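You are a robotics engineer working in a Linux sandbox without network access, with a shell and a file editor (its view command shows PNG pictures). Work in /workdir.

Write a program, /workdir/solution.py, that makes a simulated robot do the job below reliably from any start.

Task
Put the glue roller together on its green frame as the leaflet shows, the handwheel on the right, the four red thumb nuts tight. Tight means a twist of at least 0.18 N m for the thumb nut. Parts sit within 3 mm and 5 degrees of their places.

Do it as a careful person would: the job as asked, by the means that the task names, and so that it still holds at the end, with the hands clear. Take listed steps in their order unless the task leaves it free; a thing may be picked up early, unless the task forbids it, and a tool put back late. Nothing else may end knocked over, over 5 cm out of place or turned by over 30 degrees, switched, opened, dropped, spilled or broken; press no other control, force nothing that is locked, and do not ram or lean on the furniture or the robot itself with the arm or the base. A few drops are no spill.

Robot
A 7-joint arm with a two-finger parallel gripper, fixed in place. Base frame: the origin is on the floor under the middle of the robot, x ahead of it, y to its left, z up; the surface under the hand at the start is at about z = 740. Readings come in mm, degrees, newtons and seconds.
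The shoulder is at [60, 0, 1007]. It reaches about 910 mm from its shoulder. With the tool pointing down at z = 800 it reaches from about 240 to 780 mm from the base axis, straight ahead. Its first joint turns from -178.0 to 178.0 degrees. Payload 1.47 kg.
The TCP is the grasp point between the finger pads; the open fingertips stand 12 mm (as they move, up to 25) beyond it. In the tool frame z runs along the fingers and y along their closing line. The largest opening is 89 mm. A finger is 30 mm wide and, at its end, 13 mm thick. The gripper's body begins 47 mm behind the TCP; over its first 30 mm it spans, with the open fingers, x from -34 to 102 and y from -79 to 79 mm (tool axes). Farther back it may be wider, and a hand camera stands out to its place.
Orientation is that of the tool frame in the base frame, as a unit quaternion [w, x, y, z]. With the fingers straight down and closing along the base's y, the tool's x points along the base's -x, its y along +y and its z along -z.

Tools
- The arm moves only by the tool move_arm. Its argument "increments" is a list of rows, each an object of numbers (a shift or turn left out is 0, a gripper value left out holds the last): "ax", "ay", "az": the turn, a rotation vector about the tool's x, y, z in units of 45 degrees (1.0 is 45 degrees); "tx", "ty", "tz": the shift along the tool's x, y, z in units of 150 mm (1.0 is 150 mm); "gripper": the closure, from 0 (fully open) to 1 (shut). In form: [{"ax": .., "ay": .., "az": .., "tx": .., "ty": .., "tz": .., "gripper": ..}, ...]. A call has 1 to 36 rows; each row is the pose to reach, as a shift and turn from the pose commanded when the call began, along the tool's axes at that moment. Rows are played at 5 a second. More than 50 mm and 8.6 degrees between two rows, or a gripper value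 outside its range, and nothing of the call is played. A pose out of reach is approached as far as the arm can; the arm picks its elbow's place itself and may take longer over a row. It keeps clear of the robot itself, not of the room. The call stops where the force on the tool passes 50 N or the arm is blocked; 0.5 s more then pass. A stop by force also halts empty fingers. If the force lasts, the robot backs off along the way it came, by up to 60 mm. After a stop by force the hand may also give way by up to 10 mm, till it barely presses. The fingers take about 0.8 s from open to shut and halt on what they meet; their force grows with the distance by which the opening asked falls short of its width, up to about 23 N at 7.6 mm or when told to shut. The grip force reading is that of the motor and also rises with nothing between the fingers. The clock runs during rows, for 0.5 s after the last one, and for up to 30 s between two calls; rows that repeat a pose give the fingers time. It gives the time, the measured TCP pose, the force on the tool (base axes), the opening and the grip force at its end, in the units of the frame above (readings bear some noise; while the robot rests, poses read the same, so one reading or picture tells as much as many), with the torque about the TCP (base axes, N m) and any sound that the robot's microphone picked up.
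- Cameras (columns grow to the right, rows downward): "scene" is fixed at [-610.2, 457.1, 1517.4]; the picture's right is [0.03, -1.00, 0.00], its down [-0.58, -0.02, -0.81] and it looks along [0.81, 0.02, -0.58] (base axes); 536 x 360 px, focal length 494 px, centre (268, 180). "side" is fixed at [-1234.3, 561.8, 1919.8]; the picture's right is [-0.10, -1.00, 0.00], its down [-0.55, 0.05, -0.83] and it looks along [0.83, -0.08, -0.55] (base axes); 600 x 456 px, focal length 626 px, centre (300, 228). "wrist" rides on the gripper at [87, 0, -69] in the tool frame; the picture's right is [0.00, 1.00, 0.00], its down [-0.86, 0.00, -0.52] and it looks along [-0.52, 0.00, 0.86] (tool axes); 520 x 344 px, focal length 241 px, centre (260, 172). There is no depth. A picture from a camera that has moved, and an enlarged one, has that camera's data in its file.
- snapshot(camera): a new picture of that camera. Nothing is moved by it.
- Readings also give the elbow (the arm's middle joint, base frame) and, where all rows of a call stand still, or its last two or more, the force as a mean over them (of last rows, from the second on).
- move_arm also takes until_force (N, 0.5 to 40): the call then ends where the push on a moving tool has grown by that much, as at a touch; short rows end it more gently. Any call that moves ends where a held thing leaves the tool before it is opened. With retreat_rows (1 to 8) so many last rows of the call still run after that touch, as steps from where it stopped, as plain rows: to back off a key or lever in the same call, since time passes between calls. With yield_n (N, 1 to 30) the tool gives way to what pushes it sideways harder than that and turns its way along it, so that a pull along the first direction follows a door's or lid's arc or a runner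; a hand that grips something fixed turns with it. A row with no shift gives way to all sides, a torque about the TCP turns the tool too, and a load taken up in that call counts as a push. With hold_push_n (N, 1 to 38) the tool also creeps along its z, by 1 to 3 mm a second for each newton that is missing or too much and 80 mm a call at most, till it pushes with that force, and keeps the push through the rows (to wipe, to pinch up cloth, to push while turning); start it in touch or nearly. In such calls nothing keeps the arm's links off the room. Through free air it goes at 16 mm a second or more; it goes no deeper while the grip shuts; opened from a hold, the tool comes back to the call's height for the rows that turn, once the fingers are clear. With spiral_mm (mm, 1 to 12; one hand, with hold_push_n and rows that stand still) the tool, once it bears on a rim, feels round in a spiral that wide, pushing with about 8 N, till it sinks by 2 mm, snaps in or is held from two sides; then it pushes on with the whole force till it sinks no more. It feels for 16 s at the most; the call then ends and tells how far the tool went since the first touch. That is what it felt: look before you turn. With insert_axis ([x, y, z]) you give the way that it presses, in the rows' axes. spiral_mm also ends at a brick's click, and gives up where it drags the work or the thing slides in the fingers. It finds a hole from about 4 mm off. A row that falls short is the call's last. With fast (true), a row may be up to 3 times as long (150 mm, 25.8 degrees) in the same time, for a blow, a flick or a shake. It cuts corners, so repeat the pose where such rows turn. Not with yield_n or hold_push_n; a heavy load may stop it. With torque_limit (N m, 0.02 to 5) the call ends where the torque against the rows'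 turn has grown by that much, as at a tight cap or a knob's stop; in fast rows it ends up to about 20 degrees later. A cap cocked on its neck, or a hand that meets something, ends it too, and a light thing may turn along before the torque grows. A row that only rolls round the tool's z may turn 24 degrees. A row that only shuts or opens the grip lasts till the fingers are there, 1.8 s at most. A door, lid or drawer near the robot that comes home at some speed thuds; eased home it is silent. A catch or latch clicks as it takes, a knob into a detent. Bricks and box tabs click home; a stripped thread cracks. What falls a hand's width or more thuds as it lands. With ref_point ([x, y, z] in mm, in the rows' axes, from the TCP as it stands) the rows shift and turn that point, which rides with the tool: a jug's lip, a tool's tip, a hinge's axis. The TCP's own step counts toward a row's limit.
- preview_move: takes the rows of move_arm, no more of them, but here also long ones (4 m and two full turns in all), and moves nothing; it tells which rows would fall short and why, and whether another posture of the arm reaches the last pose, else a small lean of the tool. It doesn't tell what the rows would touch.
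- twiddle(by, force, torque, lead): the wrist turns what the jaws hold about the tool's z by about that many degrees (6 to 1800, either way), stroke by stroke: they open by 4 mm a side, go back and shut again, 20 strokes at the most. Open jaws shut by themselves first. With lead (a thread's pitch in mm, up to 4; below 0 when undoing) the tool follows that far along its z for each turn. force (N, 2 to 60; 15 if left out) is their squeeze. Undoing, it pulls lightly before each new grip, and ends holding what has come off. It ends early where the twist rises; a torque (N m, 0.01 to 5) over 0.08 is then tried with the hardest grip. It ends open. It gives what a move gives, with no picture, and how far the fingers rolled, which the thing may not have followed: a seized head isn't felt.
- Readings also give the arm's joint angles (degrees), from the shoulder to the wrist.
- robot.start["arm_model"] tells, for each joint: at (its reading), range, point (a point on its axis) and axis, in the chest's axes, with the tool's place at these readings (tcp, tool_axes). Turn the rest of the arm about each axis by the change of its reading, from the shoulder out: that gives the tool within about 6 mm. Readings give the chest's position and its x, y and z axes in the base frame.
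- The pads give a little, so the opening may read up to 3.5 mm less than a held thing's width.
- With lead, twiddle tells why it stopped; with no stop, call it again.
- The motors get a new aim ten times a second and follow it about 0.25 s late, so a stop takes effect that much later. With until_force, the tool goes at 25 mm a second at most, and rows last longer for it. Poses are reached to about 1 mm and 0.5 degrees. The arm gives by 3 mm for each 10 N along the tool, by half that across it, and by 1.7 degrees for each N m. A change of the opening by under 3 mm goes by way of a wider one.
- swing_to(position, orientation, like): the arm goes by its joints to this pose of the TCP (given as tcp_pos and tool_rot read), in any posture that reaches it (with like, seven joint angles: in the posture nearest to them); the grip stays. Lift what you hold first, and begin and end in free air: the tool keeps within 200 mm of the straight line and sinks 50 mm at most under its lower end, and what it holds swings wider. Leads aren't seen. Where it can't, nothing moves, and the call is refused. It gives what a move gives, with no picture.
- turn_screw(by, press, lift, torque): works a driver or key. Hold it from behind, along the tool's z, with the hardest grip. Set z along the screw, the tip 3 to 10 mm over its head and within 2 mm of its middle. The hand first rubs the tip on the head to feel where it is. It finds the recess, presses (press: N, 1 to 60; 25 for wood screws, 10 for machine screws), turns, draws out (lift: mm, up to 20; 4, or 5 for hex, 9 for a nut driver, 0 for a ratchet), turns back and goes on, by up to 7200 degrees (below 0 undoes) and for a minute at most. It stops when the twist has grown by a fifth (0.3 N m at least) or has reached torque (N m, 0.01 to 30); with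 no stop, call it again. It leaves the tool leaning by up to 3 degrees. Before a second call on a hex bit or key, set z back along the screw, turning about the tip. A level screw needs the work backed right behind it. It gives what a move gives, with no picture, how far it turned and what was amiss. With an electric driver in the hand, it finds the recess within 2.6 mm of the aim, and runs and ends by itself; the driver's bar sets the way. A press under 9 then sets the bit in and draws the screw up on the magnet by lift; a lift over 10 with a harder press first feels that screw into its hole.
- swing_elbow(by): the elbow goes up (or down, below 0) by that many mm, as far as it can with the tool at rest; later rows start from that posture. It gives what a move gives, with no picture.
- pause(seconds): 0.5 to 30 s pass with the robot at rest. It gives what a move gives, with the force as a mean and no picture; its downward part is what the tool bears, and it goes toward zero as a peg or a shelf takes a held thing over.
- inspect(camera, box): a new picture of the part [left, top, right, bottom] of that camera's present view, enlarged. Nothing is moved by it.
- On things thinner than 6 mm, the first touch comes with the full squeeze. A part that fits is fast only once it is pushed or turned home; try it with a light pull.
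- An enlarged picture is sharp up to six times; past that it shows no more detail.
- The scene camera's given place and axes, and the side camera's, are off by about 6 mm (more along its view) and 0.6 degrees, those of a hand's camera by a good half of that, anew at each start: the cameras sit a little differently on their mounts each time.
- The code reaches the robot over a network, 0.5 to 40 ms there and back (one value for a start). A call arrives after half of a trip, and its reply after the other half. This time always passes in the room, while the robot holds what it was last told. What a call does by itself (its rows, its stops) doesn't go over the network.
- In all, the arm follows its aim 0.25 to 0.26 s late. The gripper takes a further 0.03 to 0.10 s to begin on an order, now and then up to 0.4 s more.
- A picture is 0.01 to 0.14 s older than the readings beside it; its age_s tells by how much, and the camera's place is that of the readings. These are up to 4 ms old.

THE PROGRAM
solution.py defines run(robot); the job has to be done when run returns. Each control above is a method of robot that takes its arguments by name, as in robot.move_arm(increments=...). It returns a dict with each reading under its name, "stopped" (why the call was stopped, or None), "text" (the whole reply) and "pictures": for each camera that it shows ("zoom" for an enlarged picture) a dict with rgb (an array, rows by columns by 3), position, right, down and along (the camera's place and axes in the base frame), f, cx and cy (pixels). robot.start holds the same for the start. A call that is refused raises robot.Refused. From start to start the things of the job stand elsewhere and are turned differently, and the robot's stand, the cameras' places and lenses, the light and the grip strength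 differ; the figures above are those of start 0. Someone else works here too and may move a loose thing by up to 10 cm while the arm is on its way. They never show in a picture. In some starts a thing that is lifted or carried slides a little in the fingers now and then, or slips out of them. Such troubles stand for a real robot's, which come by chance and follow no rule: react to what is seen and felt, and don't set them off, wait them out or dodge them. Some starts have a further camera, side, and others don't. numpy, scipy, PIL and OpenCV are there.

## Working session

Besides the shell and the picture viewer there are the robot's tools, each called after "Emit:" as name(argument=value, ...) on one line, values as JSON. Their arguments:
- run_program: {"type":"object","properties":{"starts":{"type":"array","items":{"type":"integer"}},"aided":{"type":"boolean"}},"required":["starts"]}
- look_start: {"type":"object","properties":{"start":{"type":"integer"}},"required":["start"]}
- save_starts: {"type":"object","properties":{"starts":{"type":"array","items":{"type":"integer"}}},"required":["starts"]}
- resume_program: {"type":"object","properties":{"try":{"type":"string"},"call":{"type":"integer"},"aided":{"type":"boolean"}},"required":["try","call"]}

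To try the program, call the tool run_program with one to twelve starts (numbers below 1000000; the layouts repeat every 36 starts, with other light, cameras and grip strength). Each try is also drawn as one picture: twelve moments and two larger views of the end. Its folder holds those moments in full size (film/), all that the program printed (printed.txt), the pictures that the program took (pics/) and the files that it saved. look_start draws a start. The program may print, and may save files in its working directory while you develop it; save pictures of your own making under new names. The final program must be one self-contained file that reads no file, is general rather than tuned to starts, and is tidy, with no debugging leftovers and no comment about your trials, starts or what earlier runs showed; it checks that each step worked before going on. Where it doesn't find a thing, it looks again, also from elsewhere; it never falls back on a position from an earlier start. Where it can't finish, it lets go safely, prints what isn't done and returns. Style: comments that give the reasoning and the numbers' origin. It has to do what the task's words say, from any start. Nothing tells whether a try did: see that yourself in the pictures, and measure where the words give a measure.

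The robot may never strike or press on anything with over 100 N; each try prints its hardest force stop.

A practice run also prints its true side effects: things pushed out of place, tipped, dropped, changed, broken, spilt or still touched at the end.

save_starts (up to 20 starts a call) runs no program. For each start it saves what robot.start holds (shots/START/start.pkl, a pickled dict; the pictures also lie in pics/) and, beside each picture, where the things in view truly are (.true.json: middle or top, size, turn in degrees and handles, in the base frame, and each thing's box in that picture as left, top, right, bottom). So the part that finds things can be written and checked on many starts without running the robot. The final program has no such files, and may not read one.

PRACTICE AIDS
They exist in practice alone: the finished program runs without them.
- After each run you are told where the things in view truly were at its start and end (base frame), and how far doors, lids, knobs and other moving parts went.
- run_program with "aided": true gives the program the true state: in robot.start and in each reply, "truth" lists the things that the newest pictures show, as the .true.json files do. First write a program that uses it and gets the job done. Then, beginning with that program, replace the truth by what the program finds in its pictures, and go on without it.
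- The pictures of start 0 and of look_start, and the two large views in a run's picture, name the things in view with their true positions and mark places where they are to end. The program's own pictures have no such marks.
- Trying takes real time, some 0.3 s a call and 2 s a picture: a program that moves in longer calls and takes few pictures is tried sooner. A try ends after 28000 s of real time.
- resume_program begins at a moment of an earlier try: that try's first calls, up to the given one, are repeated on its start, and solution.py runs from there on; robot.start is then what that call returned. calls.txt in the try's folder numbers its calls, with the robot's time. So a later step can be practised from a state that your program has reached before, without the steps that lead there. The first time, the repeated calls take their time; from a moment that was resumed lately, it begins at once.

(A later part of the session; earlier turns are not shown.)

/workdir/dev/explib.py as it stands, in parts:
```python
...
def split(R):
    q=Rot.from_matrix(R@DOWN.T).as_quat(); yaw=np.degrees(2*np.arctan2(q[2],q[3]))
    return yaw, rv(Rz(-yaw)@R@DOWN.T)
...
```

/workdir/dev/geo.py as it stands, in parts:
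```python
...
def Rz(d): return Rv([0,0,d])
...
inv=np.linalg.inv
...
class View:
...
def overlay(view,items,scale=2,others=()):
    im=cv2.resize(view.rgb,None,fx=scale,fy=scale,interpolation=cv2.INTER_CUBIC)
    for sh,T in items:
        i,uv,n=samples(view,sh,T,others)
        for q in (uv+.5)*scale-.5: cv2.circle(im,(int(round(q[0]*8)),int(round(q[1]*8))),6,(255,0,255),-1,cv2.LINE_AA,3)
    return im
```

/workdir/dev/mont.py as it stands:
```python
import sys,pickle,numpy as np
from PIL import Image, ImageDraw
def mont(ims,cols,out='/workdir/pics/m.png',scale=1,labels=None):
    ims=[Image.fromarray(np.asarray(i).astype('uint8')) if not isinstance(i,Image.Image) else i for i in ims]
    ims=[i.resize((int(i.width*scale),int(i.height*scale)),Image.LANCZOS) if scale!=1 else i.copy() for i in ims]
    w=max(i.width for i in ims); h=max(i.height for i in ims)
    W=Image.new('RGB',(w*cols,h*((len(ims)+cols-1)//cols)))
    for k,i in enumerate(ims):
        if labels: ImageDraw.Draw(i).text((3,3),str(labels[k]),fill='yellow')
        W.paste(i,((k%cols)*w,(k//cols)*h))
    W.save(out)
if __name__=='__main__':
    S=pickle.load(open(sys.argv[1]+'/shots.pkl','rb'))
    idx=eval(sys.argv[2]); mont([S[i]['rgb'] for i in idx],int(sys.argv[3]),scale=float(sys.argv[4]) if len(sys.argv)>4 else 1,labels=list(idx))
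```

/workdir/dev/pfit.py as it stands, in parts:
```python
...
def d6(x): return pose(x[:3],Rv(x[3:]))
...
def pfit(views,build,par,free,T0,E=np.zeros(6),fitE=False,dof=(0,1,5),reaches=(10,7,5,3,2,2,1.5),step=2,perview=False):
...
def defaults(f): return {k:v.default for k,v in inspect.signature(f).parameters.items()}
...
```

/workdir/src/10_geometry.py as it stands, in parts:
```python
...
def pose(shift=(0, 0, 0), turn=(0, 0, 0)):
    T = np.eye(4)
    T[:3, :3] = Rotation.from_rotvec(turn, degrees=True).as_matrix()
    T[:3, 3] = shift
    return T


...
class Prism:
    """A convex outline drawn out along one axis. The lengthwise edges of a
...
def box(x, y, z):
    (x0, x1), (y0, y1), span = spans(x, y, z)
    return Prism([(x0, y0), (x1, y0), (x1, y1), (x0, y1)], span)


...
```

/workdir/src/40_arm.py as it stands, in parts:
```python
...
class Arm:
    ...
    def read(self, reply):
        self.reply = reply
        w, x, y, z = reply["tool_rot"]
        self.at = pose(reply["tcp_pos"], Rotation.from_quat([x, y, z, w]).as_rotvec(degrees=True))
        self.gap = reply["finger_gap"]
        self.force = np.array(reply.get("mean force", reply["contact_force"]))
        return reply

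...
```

```bash
cd /workdir
python3 - <<'E'
import sys; sys.path.insert(0,'dev')
from mont import *
ims=[]
for s,k in ((0,0),(6,4),(8,4)):
    F,S=pickle.load(open(f'runs/008_start{s}/shots.pkl','rb'))
    i=5+3*k
    ims+=[S[i]['rgb'],S[i+1]['rgb'],S[i+2]['rgb']]
ims+=[S[0]['rgb'],S[1]['rgb'],S[5+3+2]['rgb']]
mont(ims,3)
E
```

```text
(no output)
```

View /workdir/pics/m.png

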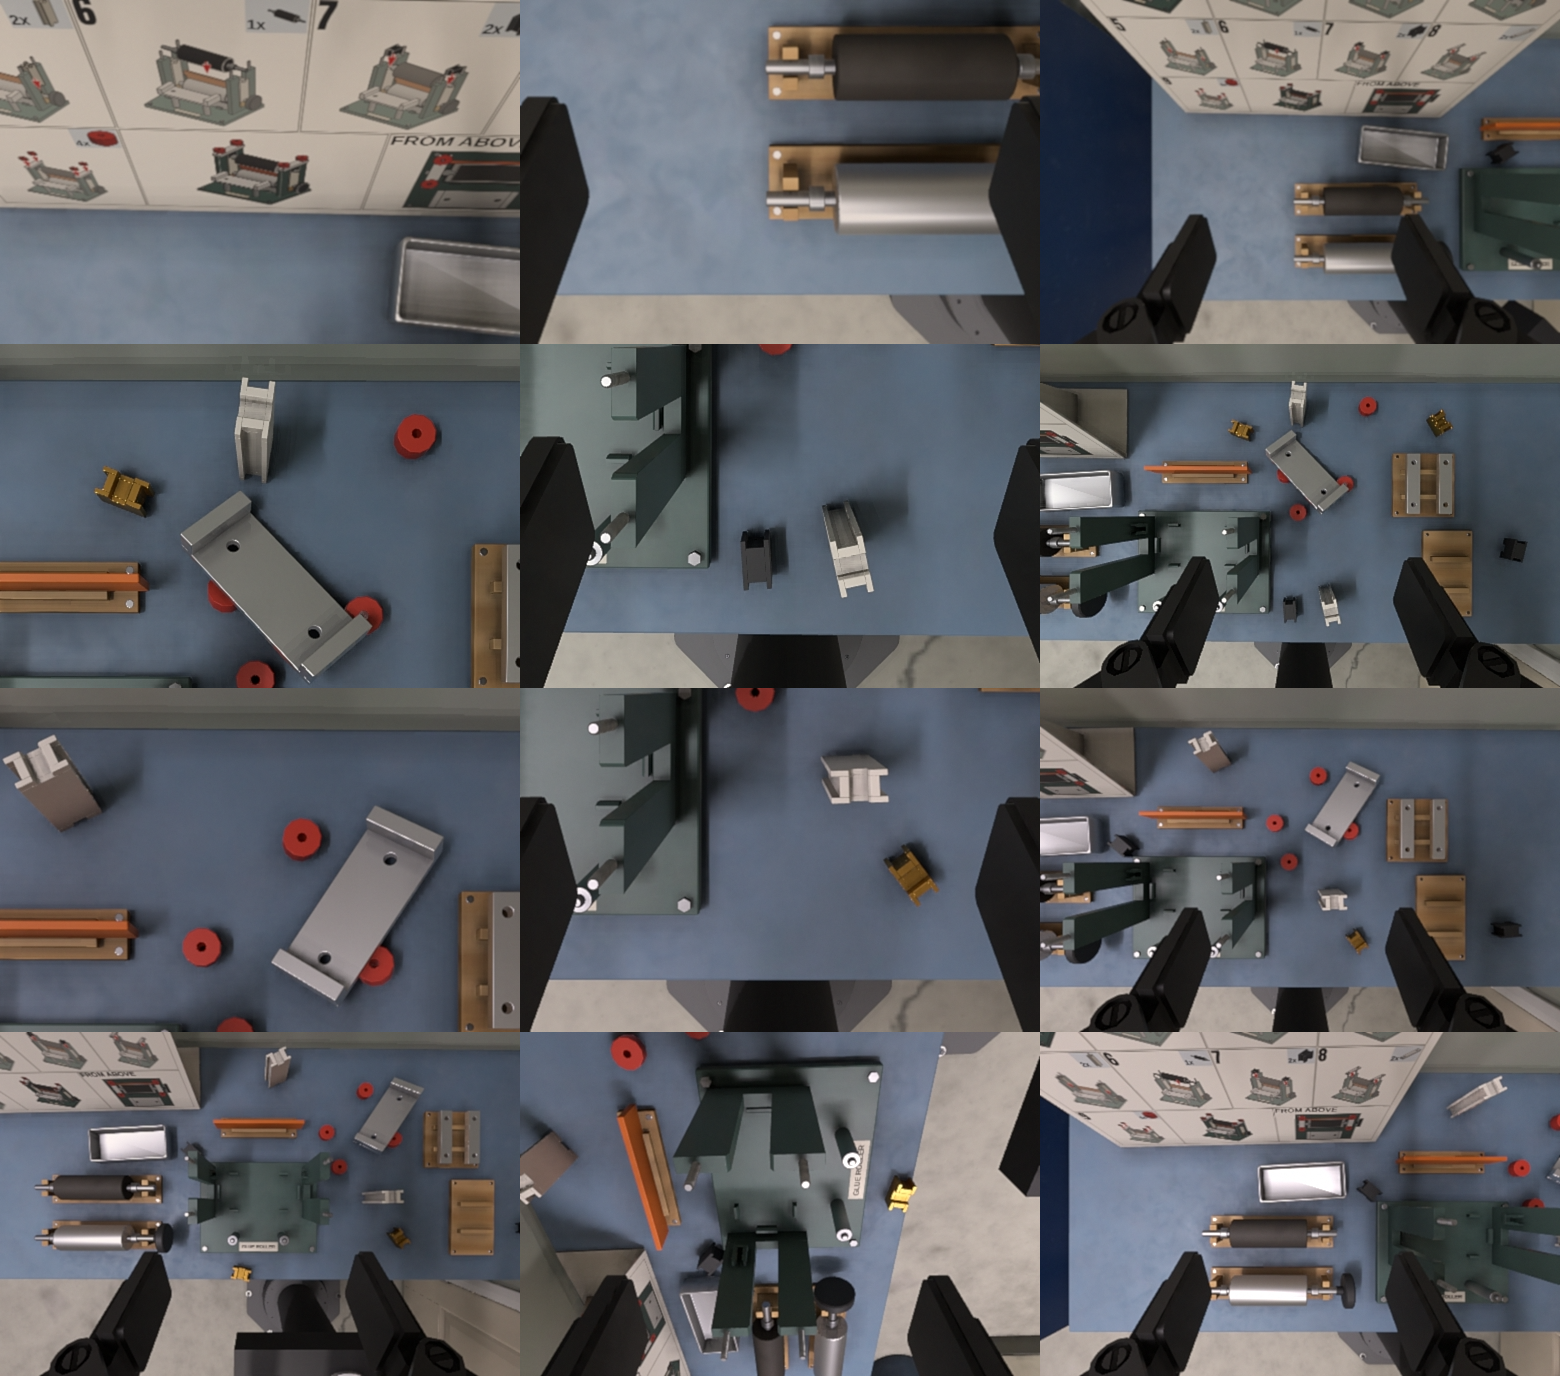

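```bash
cd /workdir; cat >> dev/pfit.py <<'E'
def leaflet(x0=-530,x1=-95,y0=160,ty=270,tz=300,fy=270):
    return [Prism([(y0,0),(y0+3,0),(ty+3,tz),(ty,tz)],x0,x1,0),box((x0,x1),(y0+5,fy),(0,2))],[]
def rest(x=49,y=52,z=8,rx=42,ry0=17,ry1=25,rz=17): return [box(x,y,(0,z)),box(rx,(ry0,ry1),(z,rz)),box(rx,(-ry0,-ry1),(z,rz))],[]
def stand(x=70,y=17.5,z=8,rx=50,ry0=3.5,ry1=9,rz=17): return rest(x,y,z,rx,ry0,ry1,rz)
def cradle(x=100,y=25,z=8,x0=80,x1=90,py=14,pi=6,pz=42,nz=33):
    return [box(x,y,(0,z))]+[b for a in (-1,1) for b in (box((a*x0,a*x1),py,(z,nz)),box((a*x0,a*x1),(pi,py),(nz,pz)),box((a*x0,a*x1),(-pi,-py),(nz,pz)))],[]
E
python3 - <<'E'
exec(open('dev/pfit.py').read())
S=pickle.load(open('runs/005_start4/shots.pkl','rb'))
V=[View(p) for p in S]
par,TF,E=pickle.load(open('/tmp/fr2.pkl','rb')); TF=pose([382.6,409.2,739.7],Rz(-45.05))
L=[View(p) for p in pickle.load(open('runs/004_start4/shots.pkl','rb'))]
for v in V+L: v.T=v.given@d6(E)
def ray(v,u,w):
    C=inv(TF)@v.T; d=C[:3,:3]@np.r_[(np.array([u,w])-v.c)/v.f,1]; return C[:3,3],d/np.linalg.norm(d)
def onz(v,u,w,z=0): c,d=ray(v,u,w); return c+d*(z-c[2])/d[2]
def onx(v,u,w,x): c,d=ray(v,u,w); return c+d*(x-c[0])/d[0]
f=lambda k,x,y:(L[9-k],519-(x-(k%3)*520),343-(y-(k//3)*344))
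bl=onz(*f(6,120,840)); br=onz(*f(8,1203,837)); print(bl,br,onx(*f(2,1290,90),br[0]),onx(*f(2,1270,340),br[0]),onx(*f(3,15,420),bl[0]))
print('back edge',onz(*f(5,1400,654)),'left',onz(*f(6,90,740)),'foot',onz(V[30],519-335,343-(381-344)),onz(V[30],519-480,343-(388-344)))
F,S8=pickle.load(open('runs/008_start8/shots.pkl','rb')); TF8=TF; TF=F
W=[View(p) for p in S8]
print(onz(W[19],400,729-688),onz(W[19],400,979-688) ,onz(W[18],400,979-688),onz(W[17],400,729-688))
TF=TF8
out=[]
def go(ids,f,c,free,show=0,dof=(0,1),**kw):
    print(f.__name__)
    p=defaults(f); p.update(kw); T=TF@pose(c); vs=[V[i] for i in ids]
    p,T,_,sh=pfit(vs,f,p,[],T,E,dof=dof,reaches=(14,10,8,6),step=2)
    p,T,_,sh=pfit(vs,f,p,free.split(),T,E,dof=dof,reaches=(10,8,6,5,4,3,3,2),step=2); print((inv(TF)@T)[:3,3])
    out.append(overlay(vs[show],[(sh,T)],1)[::-1,::-1])
go((27,28,29,20),rest,(360,100,0),'x y z rx ry0 ry1 rz',2)
go((24,25,26),rest,(402,-45,0),'x y z rx ry0 ry1 rz',2,x=39,y=68,rx=31,ry0=20,ry1=27)
go((30,31,32,33),stand,(0,120,0),'x y z rx ry0 ry1 rz')
go((36,37,38,39,40,41),cradle,(-280,-80,0),'x y z x0 x1 py pi pz')
go((36,37,38,39,40,41),cradle,(-280,6,0),'x y z x0 x1 py pi pz',3)
out.append(L[0].rgb[::-1,::-1])
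mont(out,3)
E
```

```text
[-570.88  158.24    0.  ] [-145.39  158.58    0.  ] [-145.39  247.85  291.59] [-145.39  212.27  208.65] [-570.88  204.74  186.25]
back edge [ -2.78 270.47   0.  ] left [-616.92  220.22    0.  ] foot [-149.19  157.42    0.  ] [-150.65  255.33    0.  ]
[396.76 266.73  -0.  ] [ 396.29 -149.1     0.  ] [ 264.34 -161.2     0.  ] [264.59 268.47   0.  ]
rest
n 1757 med 1.43 E [-0.13  1.12  0.98 -0.29  0.25  0.19] T [707.39 225.81 739.7 ] [  0.     0.   -45.05]

n 1557 med 0.41 E [-0.13  1.12  0.98 -0.29  0.25  0.19] T [707.8  225.21 739.7 ] [  0.     0.   -45.05]
x=49.83 y=51.88 z=7.47 rx=42.12 ry0=16.21 ry1=23.80 rz=16.62
[359.97 100.16   0.  ]
rest
n 1059 med 1.56 E [-0.13  1.12  0.98 -0.29  0.25  0.19] T [633.26  92.94 739.7 ] [  0.     0.   -45.05]

n 918 med 0.36 E [-0.13  1.12  0.98 -0.29  0.25  0.19] T [633.53  94.38 739.7 ] [  0.     0.   -45.05]
x=39.94 y=69.81 z=7.45 rx=29.72 ry0=21.26 ry1=29.01 rz=16.16
[400.09 -44.83   0.  ]
stand
n 2260 med 0.86 E [-0.13  1.12  0.98 -0.29  0.25  0.19] T [467.43 494.07 739.7 ] [  0.     0.   -45.05]

n 1979 med 0.33 E [-0.13  1.12  0.98 -0.29  0.25  0.19] T [467.54 494.16 739.7 ] [  0.     0.   -45.05]
x=69.85 y=17.82 z=8.09 rx=49.75 ry0=3.06 ry1=10.09 rz=14.49
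[ -0.12 120.14   0.  ]
cradle
n 3230 med 0.76 E [-0.13  1.12  0.98 -0.29  0.25  0.19] T [128.46 550.92 739.7 ] [  0.     0.   -45.05]

n 2799 med 0.3 E [-0.13  1.12  0.98 -0.29  0.25  0.19] T [128.07 550.68 739.7 ] [  0.     0.   -45.05]
x=99.93 y=25.83 z=7.42 x0=80.27 x1=89.98 py=13.88 pi=6.11 pz=40.69
[-279.95  -80.18    0.  ]
cradle
n 3091 med 0.89 E [-0.13  1.12  0.98 -0.29  0.25  0.19] T [187.88 610.67 739.7 ] [  0.     0.   -45.05]

n 2765 med 0.33 E [-0.13  1.12  0.98 -0.29  0.25  0.19] T [188.25 610.89 739.7 ] [  0.     0.   -45.05]
x=100.14 y=25.82 z=7.51 x0=80.34 x1=90.18 py=13.82 pi=6.13 pz=40.74
[-280.05    4.94    0.  ]
```

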